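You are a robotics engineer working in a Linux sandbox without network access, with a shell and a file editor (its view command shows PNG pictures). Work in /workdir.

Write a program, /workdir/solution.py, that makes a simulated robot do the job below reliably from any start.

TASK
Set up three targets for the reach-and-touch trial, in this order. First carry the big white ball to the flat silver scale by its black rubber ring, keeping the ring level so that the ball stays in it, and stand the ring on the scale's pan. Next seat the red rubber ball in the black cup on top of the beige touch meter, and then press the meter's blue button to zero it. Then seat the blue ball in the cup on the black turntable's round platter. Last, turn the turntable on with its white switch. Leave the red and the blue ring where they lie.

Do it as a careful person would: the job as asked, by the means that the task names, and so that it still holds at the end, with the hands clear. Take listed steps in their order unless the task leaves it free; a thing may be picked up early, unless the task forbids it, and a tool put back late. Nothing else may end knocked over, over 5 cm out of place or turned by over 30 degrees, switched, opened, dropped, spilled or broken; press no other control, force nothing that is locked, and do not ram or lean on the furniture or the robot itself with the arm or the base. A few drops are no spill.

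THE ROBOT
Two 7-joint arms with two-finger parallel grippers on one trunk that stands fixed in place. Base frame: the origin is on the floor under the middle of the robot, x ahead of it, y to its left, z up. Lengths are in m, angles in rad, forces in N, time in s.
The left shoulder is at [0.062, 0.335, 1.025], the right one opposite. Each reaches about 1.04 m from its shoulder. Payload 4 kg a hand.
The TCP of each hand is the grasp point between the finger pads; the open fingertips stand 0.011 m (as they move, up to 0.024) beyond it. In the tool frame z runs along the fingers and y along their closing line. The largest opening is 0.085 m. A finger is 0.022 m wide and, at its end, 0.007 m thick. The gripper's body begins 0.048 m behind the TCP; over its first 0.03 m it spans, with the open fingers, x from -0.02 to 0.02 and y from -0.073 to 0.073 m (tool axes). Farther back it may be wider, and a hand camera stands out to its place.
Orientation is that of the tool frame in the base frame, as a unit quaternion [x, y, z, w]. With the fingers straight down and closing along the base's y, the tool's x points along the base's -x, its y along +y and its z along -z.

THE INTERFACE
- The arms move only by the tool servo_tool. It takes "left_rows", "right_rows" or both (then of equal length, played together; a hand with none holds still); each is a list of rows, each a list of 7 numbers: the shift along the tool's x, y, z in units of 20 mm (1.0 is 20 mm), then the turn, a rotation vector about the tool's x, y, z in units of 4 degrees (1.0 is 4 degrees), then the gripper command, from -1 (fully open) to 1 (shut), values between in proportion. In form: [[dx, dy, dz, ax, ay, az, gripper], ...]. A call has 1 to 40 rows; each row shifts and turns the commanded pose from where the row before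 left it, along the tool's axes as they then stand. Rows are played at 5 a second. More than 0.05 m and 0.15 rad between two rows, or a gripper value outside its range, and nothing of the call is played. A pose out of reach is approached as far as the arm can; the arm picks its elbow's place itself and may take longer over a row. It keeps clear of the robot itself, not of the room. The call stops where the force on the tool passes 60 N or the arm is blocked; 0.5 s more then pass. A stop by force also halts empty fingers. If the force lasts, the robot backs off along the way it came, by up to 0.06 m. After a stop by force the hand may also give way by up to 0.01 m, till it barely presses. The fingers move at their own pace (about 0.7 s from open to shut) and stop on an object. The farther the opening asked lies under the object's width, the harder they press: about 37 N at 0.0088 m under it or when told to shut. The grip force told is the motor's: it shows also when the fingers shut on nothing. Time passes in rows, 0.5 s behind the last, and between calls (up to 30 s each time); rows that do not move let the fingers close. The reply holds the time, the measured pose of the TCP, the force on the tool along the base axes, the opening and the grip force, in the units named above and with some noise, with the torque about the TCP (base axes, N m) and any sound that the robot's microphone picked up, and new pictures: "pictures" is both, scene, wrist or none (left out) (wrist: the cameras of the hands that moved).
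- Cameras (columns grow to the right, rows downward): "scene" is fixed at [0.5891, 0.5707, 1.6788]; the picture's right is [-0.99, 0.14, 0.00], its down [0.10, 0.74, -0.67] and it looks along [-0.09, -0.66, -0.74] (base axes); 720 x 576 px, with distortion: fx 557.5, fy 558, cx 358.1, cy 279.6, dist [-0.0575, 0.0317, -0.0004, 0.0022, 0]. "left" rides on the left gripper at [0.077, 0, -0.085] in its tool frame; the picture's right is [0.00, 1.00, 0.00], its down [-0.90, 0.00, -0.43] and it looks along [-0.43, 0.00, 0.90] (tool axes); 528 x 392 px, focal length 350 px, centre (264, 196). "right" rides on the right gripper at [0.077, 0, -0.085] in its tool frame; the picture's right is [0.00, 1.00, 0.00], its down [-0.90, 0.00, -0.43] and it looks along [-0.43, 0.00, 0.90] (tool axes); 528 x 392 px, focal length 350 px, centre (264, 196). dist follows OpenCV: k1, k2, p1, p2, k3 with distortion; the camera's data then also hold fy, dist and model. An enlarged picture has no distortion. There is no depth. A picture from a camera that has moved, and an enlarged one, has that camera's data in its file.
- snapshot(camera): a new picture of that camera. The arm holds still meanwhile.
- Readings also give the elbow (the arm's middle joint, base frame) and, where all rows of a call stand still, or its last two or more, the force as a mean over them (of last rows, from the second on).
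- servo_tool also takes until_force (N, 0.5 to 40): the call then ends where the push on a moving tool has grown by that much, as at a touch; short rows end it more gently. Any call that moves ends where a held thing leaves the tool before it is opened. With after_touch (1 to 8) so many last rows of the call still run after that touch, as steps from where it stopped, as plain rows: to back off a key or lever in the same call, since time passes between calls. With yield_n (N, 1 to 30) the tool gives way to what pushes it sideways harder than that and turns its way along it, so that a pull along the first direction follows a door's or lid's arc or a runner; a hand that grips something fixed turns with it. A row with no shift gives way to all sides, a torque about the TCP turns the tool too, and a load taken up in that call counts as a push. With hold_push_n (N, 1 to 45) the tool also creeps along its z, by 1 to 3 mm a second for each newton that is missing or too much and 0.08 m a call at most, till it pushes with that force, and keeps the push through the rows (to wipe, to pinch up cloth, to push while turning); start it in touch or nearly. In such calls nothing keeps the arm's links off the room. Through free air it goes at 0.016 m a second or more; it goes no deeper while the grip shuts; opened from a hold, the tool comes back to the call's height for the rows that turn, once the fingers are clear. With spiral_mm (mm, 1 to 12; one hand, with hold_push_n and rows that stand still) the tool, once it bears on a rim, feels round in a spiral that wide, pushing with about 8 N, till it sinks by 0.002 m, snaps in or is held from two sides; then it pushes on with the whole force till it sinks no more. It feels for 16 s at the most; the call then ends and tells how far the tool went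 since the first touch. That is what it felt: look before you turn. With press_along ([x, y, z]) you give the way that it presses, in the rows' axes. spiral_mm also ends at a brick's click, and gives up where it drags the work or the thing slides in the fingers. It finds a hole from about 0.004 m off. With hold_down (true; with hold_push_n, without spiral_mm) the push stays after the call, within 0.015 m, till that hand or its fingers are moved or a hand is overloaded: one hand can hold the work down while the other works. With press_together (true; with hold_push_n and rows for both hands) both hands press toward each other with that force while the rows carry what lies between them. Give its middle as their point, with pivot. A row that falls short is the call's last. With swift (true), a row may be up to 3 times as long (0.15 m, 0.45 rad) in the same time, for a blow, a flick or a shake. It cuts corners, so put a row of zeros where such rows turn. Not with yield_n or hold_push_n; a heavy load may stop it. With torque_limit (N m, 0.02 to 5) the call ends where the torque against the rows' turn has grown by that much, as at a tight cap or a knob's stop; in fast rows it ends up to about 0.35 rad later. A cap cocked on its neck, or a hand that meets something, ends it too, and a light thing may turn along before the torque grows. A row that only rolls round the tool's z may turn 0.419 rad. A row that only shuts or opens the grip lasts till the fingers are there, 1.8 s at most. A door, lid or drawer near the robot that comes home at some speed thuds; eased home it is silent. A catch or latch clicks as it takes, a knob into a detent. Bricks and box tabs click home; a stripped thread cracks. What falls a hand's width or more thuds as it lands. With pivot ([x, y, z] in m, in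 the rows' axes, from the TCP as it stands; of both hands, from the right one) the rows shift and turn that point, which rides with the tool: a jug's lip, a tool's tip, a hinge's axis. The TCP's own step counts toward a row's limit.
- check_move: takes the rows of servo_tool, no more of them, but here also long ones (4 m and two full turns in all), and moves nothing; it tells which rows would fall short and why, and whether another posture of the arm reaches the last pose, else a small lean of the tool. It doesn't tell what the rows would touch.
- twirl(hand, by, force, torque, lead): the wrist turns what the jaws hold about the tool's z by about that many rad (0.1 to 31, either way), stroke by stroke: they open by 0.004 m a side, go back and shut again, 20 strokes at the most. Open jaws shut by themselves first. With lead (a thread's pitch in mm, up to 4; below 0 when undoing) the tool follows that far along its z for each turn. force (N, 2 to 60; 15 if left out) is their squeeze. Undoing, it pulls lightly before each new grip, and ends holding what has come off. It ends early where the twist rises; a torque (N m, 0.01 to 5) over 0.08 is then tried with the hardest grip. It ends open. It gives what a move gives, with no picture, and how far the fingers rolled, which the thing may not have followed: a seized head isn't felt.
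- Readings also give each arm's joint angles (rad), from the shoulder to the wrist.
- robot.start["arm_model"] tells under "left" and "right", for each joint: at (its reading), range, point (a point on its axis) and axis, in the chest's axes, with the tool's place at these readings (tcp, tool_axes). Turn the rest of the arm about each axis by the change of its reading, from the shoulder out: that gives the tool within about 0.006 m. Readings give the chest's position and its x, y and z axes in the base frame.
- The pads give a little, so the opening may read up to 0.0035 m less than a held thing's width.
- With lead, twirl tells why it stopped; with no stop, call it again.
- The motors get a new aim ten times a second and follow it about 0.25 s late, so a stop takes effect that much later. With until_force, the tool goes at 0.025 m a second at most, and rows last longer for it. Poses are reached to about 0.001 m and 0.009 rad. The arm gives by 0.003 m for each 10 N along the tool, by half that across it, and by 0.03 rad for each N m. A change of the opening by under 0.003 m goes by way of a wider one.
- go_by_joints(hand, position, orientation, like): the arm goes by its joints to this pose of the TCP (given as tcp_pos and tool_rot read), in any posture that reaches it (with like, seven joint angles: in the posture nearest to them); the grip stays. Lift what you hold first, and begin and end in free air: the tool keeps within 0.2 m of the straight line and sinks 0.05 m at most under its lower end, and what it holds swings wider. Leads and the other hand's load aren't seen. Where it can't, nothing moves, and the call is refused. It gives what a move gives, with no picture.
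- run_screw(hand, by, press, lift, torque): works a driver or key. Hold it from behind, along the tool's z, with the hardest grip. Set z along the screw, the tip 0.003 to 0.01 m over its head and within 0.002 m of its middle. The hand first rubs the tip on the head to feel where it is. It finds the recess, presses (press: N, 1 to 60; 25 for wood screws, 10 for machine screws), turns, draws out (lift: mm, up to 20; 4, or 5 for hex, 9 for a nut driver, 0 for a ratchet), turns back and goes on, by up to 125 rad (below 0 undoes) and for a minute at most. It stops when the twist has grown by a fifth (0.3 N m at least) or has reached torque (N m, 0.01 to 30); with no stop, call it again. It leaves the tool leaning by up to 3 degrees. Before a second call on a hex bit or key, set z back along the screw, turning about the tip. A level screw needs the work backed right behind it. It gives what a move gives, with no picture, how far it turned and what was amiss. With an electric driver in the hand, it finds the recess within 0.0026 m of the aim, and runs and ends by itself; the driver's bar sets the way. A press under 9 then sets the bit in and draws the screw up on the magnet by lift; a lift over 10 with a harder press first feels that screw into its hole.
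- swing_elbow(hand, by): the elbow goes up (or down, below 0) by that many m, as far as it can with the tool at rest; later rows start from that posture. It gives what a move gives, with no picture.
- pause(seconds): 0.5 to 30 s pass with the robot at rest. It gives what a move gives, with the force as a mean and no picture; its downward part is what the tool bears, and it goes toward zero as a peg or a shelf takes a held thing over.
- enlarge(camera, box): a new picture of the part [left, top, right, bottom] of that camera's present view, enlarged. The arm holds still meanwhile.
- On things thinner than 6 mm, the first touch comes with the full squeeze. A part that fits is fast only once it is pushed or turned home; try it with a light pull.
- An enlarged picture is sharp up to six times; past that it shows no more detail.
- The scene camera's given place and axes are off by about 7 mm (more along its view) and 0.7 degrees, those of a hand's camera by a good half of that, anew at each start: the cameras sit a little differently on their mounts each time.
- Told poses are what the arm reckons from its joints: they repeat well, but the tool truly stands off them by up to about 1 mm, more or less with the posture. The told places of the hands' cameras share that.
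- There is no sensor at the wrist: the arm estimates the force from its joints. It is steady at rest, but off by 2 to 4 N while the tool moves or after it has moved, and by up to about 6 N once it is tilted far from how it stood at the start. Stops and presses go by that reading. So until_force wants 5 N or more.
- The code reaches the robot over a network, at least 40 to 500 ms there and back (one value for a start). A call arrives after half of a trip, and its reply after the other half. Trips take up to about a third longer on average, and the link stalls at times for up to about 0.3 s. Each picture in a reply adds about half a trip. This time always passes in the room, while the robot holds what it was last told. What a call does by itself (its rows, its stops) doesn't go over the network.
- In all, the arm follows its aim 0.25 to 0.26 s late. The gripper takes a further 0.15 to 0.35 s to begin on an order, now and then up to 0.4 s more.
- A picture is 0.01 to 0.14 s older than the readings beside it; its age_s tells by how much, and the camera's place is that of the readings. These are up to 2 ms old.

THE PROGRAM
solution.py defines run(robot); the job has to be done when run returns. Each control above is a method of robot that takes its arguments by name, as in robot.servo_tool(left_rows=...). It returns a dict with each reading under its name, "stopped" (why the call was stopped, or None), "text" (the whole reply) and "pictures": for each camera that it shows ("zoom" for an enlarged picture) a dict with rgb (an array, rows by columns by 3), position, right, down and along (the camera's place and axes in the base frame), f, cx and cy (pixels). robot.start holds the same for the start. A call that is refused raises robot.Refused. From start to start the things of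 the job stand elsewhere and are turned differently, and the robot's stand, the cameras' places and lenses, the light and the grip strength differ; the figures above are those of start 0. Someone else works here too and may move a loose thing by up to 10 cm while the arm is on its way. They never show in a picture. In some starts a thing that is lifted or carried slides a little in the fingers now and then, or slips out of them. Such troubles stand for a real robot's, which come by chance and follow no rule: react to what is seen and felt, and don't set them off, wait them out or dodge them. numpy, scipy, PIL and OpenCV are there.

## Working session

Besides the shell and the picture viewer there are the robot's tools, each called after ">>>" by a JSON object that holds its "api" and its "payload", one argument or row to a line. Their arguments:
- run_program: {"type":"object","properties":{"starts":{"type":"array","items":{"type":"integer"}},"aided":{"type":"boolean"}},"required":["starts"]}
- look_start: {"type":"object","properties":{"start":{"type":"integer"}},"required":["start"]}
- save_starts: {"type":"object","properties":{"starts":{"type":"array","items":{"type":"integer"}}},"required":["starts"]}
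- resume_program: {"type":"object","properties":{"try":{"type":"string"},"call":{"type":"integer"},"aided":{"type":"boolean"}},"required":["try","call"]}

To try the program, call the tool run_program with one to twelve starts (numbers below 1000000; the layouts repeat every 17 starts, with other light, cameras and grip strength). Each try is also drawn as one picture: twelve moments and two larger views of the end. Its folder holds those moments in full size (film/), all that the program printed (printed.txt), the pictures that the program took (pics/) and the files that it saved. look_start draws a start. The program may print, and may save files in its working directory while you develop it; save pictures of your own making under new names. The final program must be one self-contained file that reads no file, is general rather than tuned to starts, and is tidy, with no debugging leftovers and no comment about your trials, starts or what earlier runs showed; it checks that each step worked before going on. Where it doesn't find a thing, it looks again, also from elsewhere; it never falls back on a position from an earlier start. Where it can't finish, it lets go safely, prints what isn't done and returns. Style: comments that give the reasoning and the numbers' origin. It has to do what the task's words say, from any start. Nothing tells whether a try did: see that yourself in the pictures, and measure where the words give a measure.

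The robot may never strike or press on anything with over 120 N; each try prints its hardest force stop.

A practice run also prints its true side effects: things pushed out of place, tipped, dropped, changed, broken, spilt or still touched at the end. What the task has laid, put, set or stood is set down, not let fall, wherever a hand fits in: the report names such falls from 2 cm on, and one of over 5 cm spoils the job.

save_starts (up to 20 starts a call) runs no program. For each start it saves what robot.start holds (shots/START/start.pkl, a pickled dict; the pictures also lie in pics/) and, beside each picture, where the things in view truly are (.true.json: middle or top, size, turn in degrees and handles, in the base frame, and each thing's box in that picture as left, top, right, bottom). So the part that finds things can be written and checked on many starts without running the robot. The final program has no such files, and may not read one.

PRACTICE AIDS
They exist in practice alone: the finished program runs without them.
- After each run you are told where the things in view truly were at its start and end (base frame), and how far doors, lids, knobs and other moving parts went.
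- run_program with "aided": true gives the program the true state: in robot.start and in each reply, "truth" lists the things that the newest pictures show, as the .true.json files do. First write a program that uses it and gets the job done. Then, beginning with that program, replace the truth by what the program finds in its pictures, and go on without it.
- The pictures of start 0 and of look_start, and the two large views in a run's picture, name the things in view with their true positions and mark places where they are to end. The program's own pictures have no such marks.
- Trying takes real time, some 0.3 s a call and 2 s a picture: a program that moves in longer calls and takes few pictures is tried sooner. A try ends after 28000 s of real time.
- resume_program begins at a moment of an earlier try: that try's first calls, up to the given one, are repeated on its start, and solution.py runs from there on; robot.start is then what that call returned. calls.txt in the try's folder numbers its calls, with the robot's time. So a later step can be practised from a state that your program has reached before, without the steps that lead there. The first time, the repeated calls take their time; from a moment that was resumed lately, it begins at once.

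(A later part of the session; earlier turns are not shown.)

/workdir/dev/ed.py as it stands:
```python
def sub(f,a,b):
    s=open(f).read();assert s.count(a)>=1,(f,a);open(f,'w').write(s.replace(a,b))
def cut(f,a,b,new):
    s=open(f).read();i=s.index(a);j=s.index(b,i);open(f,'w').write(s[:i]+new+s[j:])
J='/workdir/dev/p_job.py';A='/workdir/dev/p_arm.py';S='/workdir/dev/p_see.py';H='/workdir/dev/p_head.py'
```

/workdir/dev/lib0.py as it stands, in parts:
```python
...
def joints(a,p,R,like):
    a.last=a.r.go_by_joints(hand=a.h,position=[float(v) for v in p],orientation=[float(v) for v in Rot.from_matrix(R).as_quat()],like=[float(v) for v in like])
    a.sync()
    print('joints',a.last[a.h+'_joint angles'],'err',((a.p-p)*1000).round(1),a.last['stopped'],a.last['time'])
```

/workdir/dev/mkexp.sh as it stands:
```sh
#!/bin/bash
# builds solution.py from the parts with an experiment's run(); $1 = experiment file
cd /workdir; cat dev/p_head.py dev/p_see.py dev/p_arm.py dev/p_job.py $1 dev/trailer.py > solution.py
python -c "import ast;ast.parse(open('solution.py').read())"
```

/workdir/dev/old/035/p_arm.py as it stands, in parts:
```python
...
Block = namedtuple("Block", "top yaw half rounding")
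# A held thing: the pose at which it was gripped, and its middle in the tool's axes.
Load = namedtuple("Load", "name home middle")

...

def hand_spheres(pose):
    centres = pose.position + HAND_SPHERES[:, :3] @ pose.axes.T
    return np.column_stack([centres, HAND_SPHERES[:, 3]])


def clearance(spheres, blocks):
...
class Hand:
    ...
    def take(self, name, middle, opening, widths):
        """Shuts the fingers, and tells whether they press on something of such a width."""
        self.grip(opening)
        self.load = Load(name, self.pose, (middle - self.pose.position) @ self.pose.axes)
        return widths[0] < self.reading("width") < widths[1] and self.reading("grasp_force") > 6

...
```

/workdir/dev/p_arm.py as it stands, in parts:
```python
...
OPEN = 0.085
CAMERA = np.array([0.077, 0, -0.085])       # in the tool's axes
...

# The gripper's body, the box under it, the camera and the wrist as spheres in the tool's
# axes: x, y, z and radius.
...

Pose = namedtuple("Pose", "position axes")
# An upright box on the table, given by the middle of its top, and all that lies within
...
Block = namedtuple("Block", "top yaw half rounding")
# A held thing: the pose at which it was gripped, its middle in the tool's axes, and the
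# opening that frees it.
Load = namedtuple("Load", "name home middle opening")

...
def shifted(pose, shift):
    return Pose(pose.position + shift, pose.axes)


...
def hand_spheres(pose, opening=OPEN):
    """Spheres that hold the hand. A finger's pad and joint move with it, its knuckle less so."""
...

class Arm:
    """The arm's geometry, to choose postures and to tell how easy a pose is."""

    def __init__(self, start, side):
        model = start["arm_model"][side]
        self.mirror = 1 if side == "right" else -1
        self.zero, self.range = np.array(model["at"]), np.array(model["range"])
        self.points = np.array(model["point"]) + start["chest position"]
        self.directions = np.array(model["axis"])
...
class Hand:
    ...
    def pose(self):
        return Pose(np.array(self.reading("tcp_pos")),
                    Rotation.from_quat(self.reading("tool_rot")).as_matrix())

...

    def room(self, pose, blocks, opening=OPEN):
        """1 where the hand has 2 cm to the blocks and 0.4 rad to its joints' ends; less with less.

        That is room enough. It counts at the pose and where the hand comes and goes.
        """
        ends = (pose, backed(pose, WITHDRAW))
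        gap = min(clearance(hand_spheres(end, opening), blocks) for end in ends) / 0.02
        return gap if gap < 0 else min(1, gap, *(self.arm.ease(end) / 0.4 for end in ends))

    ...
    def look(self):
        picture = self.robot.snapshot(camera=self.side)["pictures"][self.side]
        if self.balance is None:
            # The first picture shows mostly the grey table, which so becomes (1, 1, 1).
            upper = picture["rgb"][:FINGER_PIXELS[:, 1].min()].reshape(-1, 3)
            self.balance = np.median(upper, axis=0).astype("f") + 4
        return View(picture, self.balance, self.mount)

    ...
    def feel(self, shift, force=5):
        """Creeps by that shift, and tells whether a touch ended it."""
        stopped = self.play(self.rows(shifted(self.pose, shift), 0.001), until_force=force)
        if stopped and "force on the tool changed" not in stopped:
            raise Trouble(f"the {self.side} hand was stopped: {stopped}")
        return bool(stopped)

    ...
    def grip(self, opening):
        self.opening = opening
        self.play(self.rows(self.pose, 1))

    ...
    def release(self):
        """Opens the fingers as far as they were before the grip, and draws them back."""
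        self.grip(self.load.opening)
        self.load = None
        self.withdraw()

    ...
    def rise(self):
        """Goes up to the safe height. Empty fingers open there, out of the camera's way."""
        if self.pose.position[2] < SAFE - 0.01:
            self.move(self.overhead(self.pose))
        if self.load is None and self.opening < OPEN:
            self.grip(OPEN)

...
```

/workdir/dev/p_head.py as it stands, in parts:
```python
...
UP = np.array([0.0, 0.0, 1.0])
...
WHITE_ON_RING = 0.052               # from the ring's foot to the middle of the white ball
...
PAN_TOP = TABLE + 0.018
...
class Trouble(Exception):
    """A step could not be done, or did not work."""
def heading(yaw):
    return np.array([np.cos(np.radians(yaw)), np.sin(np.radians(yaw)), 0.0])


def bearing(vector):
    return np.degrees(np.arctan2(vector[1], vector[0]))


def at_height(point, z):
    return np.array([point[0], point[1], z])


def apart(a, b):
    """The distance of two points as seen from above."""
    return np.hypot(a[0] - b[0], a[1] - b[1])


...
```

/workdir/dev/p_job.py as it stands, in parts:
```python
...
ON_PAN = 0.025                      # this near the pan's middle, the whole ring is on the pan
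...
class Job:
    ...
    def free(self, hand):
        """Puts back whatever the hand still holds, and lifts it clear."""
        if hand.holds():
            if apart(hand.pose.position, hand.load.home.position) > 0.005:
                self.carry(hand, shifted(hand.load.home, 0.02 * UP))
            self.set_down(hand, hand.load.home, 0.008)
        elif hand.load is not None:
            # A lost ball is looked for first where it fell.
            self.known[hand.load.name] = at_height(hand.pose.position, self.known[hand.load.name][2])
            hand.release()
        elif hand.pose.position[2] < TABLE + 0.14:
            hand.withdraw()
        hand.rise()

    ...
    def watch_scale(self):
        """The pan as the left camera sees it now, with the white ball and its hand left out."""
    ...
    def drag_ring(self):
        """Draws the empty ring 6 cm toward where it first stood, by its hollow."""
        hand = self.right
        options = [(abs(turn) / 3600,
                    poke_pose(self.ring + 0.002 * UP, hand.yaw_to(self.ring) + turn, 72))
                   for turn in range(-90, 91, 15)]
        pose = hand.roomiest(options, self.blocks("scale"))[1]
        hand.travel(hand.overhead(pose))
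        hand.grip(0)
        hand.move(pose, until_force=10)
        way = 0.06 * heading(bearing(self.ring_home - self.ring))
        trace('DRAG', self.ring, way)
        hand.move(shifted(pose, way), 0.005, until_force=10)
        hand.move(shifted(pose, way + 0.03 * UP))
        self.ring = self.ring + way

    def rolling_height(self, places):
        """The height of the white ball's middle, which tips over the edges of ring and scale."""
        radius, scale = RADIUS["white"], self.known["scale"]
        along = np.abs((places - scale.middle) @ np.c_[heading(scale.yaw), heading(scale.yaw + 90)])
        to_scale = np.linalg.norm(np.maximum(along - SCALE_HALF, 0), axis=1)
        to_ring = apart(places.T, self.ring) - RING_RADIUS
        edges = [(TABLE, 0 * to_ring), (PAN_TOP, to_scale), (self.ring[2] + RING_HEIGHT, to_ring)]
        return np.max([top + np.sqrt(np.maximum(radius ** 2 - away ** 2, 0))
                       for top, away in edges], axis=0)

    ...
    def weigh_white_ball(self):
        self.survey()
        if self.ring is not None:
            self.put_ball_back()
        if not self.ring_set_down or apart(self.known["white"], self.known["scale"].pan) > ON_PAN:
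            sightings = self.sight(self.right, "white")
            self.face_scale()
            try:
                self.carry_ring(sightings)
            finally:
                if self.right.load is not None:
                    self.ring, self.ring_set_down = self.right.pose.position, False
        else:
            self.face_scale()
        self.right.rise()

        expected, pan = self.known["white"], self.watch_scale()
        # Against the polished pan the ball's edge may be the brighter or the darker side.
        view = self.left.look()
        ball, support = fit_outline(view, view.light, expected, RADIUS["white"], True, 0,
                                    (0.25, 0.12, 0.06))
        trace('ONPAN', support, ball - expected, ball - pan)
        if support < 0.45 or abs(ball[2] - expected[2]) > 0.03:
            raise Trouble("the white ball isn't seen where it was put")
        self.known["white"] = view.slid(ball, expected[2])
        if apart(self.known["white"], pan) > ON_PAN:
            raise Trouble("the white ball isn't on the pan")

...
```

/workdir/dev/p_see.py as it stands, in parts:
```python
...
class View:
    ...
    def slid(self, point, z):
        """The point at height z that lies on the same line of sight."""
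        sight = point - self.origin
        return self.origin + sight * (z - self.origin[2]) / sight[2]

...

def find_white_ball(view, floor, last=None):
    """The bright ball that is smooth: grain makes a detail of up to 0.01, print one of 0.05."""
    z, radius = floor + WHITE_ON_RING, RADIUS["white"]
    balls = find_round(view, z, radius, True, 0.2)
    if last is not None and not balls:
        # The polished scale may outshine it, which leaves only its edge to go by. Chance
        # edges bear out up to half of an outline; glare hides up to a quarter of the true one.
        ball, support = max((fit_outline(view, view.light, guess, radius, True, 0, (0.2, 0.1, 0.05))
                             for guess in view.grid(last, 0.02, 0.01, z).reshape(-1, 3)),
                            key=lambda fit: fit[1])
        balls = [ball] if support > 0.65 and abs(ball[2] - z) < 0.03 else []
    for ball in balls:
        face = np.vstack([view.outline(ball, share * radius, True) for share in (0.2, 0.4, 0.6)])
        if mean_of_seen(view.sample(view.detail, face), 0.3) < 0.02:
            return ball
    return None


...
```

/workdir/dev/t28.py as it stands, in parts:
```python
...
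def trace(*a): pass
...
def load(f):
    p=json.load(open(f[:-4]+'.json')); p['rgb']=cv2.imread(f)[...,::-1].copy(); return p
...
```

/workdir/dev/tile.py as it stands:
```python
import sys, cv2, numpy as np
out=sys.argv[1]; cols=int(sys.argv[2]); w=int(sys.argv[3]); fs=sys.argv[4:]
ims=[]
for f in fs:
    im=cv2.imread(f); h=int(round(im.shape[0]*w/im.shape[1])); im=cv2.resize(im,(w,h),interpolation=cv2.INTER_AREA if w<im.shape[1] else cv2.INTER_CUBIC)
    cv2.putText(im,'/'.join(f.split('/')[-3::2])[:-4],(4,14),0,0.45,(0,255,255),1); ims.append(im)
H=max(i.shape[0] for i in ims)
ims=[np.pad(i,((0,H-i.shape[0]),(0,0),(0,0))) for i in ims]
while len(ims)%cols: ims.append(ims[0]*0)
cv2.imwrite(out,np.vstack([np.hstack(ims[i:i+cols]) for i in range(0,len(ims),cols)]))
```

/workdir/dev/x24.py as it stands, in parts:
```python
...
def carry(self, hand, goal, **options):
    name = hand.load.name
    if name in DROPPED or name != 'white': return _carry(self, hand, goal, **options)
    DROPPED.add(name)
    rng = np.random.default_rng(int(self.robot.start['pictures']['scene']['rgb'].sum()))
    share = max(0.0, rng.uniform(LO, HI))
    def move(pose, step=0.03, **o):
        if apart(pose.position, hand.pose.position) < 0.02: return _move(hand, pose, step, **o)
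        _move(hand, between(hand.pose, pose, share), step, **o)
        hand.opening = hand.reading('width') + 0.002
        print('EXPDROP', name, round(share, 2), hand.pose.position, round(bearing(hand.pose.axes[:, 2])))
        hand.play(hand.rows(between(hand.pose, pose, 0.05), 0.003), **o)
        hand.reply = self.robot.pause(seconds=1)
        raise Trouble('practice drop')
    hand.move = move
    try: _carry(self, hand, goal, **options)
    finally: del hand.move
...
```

```bash
cd /workdir; sed 's/ q\[.*//' runs/062_start172/log.txt | cut -c1-150 | awk '/EXPDROP/{f=1} f' | sed -n 1,75p | grep -v "^  [0-9]* snap" | cut -c1-130; ls runs/062_start172/ runs/062_start172/film | tr '\n' ' '; ls runs/062_start172/pics | grep png | sed -n 15,30p | tr '\n' ' '
```

```text
EXPDROP white 0.72 [ 0.5011 -0.1762  0.9512] 88
  41 servo r t107.0 p[0.4979, -0.1726, 0.9507] w0.0767 g0.1 F[-0.1, -1.0, 0.5]
      truth white ball [ 0.502 -0.152  0.989] -> [0.496 0.092 0.9  ]
  42 pause r t108.8 p[0.4979, -0.1726, 0.9507] w0.0767 g0.0 F[-0.6, -1.4, 0.4]
      truth white ball [0.496 0.092 0.9  ] -> [0.5   0.106 0.9  ]
Trying to stand the white ball's ring on the scale: practice drop
  43 servo r t109.8 p[0.498, -0.1726, 0.9506] w0.0853 g0.0 F[-0.8, 0.0, 0.2]
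  44 servo r t111.5 p[0.4973, -0.2134, 0.9702] w0.0853 g0.0 F[0.2, 0.8, 1.7]
  45 servo r t113.2 p[0.497, -0.2134, 1.0906] w0.0853 g0.1 F[-1.6, -0.9, -0.3]
  46 go_by l t118.9 p[0.5501, 0.4504, 1.1501] w0.0853 g0.1 F[0.9, 2.0, 0.3]
  47 go_by r t124.6 p[0.4671, -0.1838, 1.09] w0.0853 g0.0 F[-0.4, -1.9, 2.5]
  48 servo r t125.5 p[0.4663, -0.1836, 1.0722] w0.0853 g0.1 F[1.1, 0.2, 3.5]
  50 servo r t127.0 p[0.466, -0.1842, 1.0905] w0.0853 g0.0 F[-1.1, -1.3, 3.0]
  51 go_by r t129.9 p[0.4743, -0.1961, 1.0896] w0.0853 g0.1 F[-0.2, 0.7, 2.6]
  52 servo r t130.8 p[0.4748, -0.1962, 1.0726] w0.0853 g0.2 F[-1.3, -0.8, 2.3]
  54 servo r t132.4 p[0.4746, -0.1957, 1.0895] w0.0853 g0.0 F[0.5, -1.6, 2.6]
  55 go_by r t138.4 p[0.3773, -0.0496, 1.2202] w0.0853 g0.0 F[-0.4, 1.4, 1.8]
  57 go_by r t142.1 p[0.4778, 0.0838, 1.0895] w0.0853 g0.0 F[-1.3, -1.3, 2.7]
  58 servo r t143.0 p[0.4782, 0.0825, 1.0726] w0.0853 g0.1 F[-0.1, 0.7, 2.6]
  61 servo r t145.0 p[0.4781, 0.0821, 1.0902] w0.0853 g0.0 F[-0.4, -1.0, 2.0]
  62 go_by r t147.7 p[0.4655, -0.2217, 1.0901] w0.0853 g0.1 F[0.2, -0.9, 5.1]
  63 servo r t148.5 p[0.465, -0.2203, 1.0605] w0.0853 g0.1 F[-1.4, -0.8, 3.5]
RINGS [0.501  0.1077 0.9   ] [array([ 0.4928, -0.1535,  0.857 ])]
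ROLL [0.501  0.1077 0.9   ] [0.4994 0.0537 0.9   ] [ 0.4933 -0.1569  0.868 ] 45
  65 servo r t150.0 p[0.4658, -0.2219, 1.0901] w0.0853 g0.1 F[-0.1, 0.3, 1.2]
  66 go_by r t153.2 p[0.4947, 0.1271, 1.09] w0.0853 g0.1 F[0.1, -1.4, 2.0]
  67 servo r t155.2 p[0.4947, 0.1268, 1.0901] w0.0 g11.2 F[-0.2, -1.9, 1.0]
  68 servo r t160.3 p[0.4962, 0.1266, 0.9779] w0.0 g10.8 F[0.3, -0.5, 2.0]
  69 servo r t163.8 p[0.4956, 0.1275, 0.9679] w0.0 g11.1 F[0.2, -1.3, 2.4]
     > stopped in row 14 (right hand): the force on the tool changed by as much as was asked; the commanded pose now lies on the r
  70 servo r t168.1 p[0.4935, 0.0207, 0.9689] w0.0 g11.3 F[-0.9, -1.6, 7.7]
      truth white ball [0.5   0.107 0.9  ] -> [0.499 0.053 0.9  ]
  71 servo r t169.8 p[0.4932, 0.021, 0.9848] w0.0 g10.3 F[0.4, 1.4, 1.3]
  72 servo r t170.7 p[0.4929, 0.0212, 0.9895] w0.0 g11.0 F[-0.6, -0.4, 2.6]
  73 servo r t172.9 p[0.4927, 0.0209, 1.0897] w0.0 g10.9 F[-1.5, -1.3, 3.0]
  74 servo r t174.8 p[0.4931, 0.021, 1.0894] w0.0853 g0.0 F[-1.4, 0.0, 1.2]
  75 go_by r t182.1 p[0.4746, 0.0323, 1.0905] w0.0853 g0.0 F[0.2, 0.0, 2.7]
  76 servo r t183.0 p[0.4741, 0.0315, 1.07] w0.0853 g0.0 F[-0.2, 0.9, 2.5]
  79 servo r t185.0 p[0.4746, 0.0312, 1.0896] w0.0853 g0.1 F[0.2, 0.9, 1.4]
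  80 go_by r t187.3 p[0.4603, -0.207, 1.0899] w0.0853 g0.1 F[0.0, -0.4, 2.1]
  81 servo r t188.2 p[0.4611, -0.2061, 1.0783] w0.0853 g0.1 F[-1.1, -1.0, -0.2]
RINGS [0.4992 0.0542 0.9   ] [array([ 0.5184, -0.1654,  0.875 ]), array([ 0.4696, -0.1376,  0.875 ])]
ROOM 0.004166666666666667 [ 0.5226 -0.1634  0.8784] 5.231872287898419 0.8060102558680365
  83 servo r t189.9 p[0.461, -0.2068, 1.0904] w0.0853 g0.1 F[1.7, -1.2, 2.7]
  84 go_by r t192.6 p[0.5232, -0.1636, 1.0906] w0.0853 g0.0 F[-1.2, -0.9, 3.7]
  85 servo r t194.5 p[0.5231, -0.1635, 1.0906] w0.0 g15.0 F[-0.4, -2.3, 4.7]
  86 servo r t203.4 p[0.5233, -0.1632, 0.8956] w0.0 g14.8 F[-0.1, -1.9, 2.8]
     > stopped in row 8 (right hand): the force on the tool changed by as much as was asked; the commanded pose now lies on the ro
Trying to stand the white ball's ring on the scale: the right hand was stopped: stopped in row 8 (right hand): the force on the to
  87 servo r t205.1 p[0.5088, -0.1646, 0.9388] w0.0 g14.6 F[-0.3, 0.1, 3.0]
  88 servo r t207.0 p[0.5082, -0.1647, 1.0904] w0.0 g15.4 F[-0.5, -0.1, 3.6]
  89 servo r t208.9 p[0.5083, -0.1644, 1.0902] w0.0853 g0.0 F[-1.1, -0.3, 1.9]
  90 go_by r t210.7 p[0.4747, 0.0326, 1.0895] w0.0853 g0.1 F[-0.4, -0.3, 4.2]
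  91 servo r t211.5 p[0.4739, 0.0318, 1.0705] w0.0853 g0.0 F[-0.4, 0.4, 3.3]
  94 servo r t213.6 p[0.4738, 0.0315, 1.0901] w0.0853 g0.1 F[-0.3, 0.3, 3.0]
  95 go_by r t215.9 p[0.4912, -0.2132, 1.0901] w0.0853 g0.2 F[-1.4, 0.1, 2.8]
  96 servo r t216.8 p[0.4919, -0.2112, 1.0604] w0.0853 g0.1 F[1.1, -0.1, 3.0]
RINGS [0.4993 0.0542 0.9   ] [array([ 0.5076, -0.1659,  0.857 ])]
ROOM 0.004166666666666667 [ 0.5106 -0.1656  0.8784] 5.483524859328011 1
  98 servo r t218.6 p[0.4919, -0.2119, 1.0895] w0.0853 g0.1 F[0.2, -1.3, 2.1]
  99 go_by r t221.0 p[0.511, -0.1653, 1.0899] w0.0853 g0.1 F[0.9, -0.6, 3.1]
  100 servo r t222.9 p[0.5109, -0.1652, 1.0899] w0.0 g15.1 F[0.5, -1.3, 1.8]
  101 servo r t232.1 p[0.51, -0.1657, 0.8874] w0.0 g15.3 F[-0.3, -0.5, 4.2]
runs/062_start172/: calls.txt film film.png log.txt pics printed.txt solution.py  runs/062_start172/film: 00_0s.png 01_22s.png 02_48s.png 03_76s.png 04_94s.png 05_126s.png 06_150s.png 07_193s.png 08_232s.png 09_274s.png 10_339s.png 11_386s.png 041_right.png 046_right.png 066_right.png 070_right.png 074_right.png 078_right.png 079_right.png 083_right.png 100_right.png 101_right.png 105_right.png 117_right.png 118_right.png 123_right.png 134_right.png 135_right.png 
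```

```bash
cd /workdir; python dev/tile.py dev/v.png 3 500 runs/062_start172/pics/{066,083,105,123}_right.png runs/062_start172/film/{06_150s,11_386s}.png
```

```text
(no output)
```

View /workdir/dev/v.png

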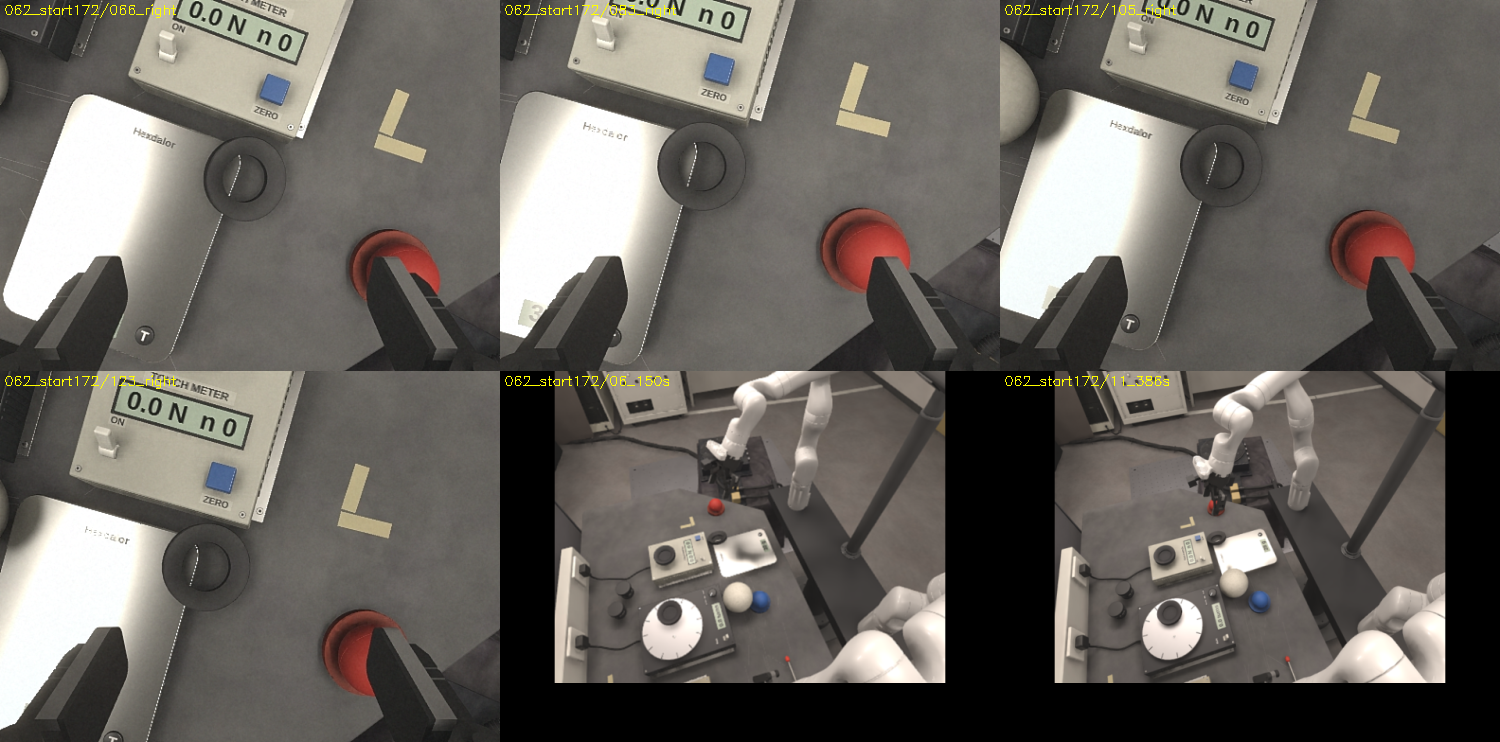

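```bash
cd /workdir; cat > /tmp/e.py <<'EOF'
exec(open('/workdir/dev/ed.py').read())
cut(J, '''        hand.move(pose, until_force=10)
        way = 0.06''', '    def rolling_height', '''        hand.move(shifted(pose, 0.035 * UP), until_force=15)
        # If the ring lies askew on an edge, the fingers end on its rim, which draws it too.
        hand.feel(-0.035 * UP)
        way = 0.06 * heading(bearing(self.ring_home - self.ring))
        trace('DRAG', self.ring, way, hand.pose.position - pose.position)
        hand.move(shifted(hand.pose, way), 0.005, until_force=10)
        hand.move(shifted(hand.pose, 0.03 * UP))
        self.ring = self.ring + way

''')
cut(J, '''        expected, pan = self.known["white"], self.watch_scale()''', '''        if apart(self.known["white"], pan) > ON_PAN:
            raise Trouble("the white ball isn't on''', '''        pan, view = self.watch_scale(), self.left.look()
        ball = find_white_ball(view, PAN_TOP, self.known["white"])
        trace('ONPAN', ball, self.known["white"], pan)
        if ball is None:
            raise Trouble("the white ball isn't seen where it was put")
        self.known["white"] = view.slid(ball, PAN_TOP + WHITE_ON_RING)
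''')
sub(S, 'def find_white_ball(view, floor, last=None):', 'def find_white_ball(view, floor, last):')
sub(J, '''            self.known[hand.load.name] = at_height(hand.pose.position, self.known[hand.load.name][2])
''', '''            name = hand.load.name
            self.known[name] = at_height(hand.pose.position, self.known[name][2])
''')
sub(A, '''    def room(self, pose, blocks, opening=OPEN):
        """1 where the hand has 2 cm to the blocks and 0.4 rad to its joints' ends; less with less.

        That is room enough. It counts at the pose and where the hand comes and goes.
        """''', '''    def room(self, pose, blocks):
        """The share that the hand has of ample room: 2 cm to the blocks, 0.4 rad in its joints.

        It counts at the pose and where the hand comes and goes.
        """''')
sub(A, 'hand_spheres(end, opening), blocks)', 'hand_spheres(end), blocks)')
EOF
python /tmp/e.py; grep -n "hand_spheres\|\.opening\|Load(" dev/p_*.py; dev/mkexp.sh dev/x24.py
```

```text
dev/p_arm.py:76:def hand_spheres(pose, opening=OPEN):
dev/p_arm.py:141:        self.opening = OPEN                 # as asked of the fingers
dev/p_arm.py:164:        gap = min(clearance(hand_spheres(end), blocks) for end in ends) / 0.02
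dev/p_arm.py:196:                 *(np.degrees(turn) / count / 4).tolist(), float(1 - 2 * self.opening / OPEN)]
dev/p_arm.py:236:        self.opening = opening
dev/p_arm.py:241:        before = self.opening
dev/p_arm.py:243:        self.load = Load(name, self.pose, (middle - self.pose.position) @ self.pose.axes, before)
dev/p_arm.py:248:        self.grip(self.load.opening)
dev/p_arm.py:266:        if self.load is None and self.opening < OPEN:
dev/p_job.py:244:            if all(clearance(np.vstack([hand_spheres(pose), hand.load_at(pose)]), blocks) > 0.015
dev/p_job.py:300:        view.hide([*hand_spheres(hand.pose), ball])
```

```bash
cd /workdir; cat > /tmp/e.py <<'EOF'
exec(open('/workdir/dev/ed.py').read())
cut(A, '# The gripper\'s body, the box under it', 'Pose = namedtuple', '''# The open hand as spheres in the tool's axes (x, y, z, radius): the gripper's body, the box
# under it and the camera; the wrist; each finger from its pad to its knuckle.
HAND_SPHERES = np.array(
    [[0, 0, -0.07, 0.03], [-0.032, 0, -0.1, 0.025], [*CAMERA, 0.03]]
    + [[0, 0, z, 0.047] for z in np.arange(-0.11, -0.32, -0.04)]
    + [[0, side * y, z, radius] for side in (-1, 1) for y, z, radius in [
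        (0.046, 0.002, 0.011), (0.05, -0.025, 0.013), (0.06, -0.04, 0.013), (0.053, -0.06, 0.02)]])

''')
cut(A, 'def hand_spheres(', 'class Arm:', '''def hand_spheres(pose):
    return np.column_stack([pose.position + HAND_SPHERES[:, :3] @ pose.axes.T, HAND_SPHERES[:, 3]])


''')
sub(A, '''# A held thing: the pose at which it was gripped, its middle in the tool's axes, and the
# opening that frees it.
Load = namedtuple("Load", "name home middle opening")''', '''# A held thing: the pose at which it was gripped, and its middle in the tool's axes.
Load = namedtuple("Load", "name home middle")''')
sub(A, '''        before = self.opening
''', '')
sub(A, '@ self.pose.axes, before)', '@ self.pose.axes)')
sub(A, '''        """Opens the fingers as far as they were before the grip, and draws them back."""
        self.grip(self.load.opening)''', '''        self.grip(OPEN)''')
EOF
python /tmp/e.py; python - <<'EOF'
import numpy as np
f=lambda o: np.sqrt(0.0575 ** 2 - (o / 2 - 0.0055) ** 2) - 0.033
pad,tip=0.0425,f(0.085)
print([(pad + 0.0035, tip - 0.009), (pad + 0.0075, tip - 0.036),(pad + 0.0175, tip - 0.051), (0.032 + pad / 2, -0.06)])
EOF
dev/mkexp.sh dev/x24.py; awk 'length>100' dev/p_*.py | grep -v "trace("
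```

```text
[(0.046000000000000006, np.float64(0.002014202253363623)), (0.05, np.float64(-0.024985797746636375)), (0.060000000000000005, np.float64(-0.039985797746636374)), (0.053250000000000006, -0.06)]
```

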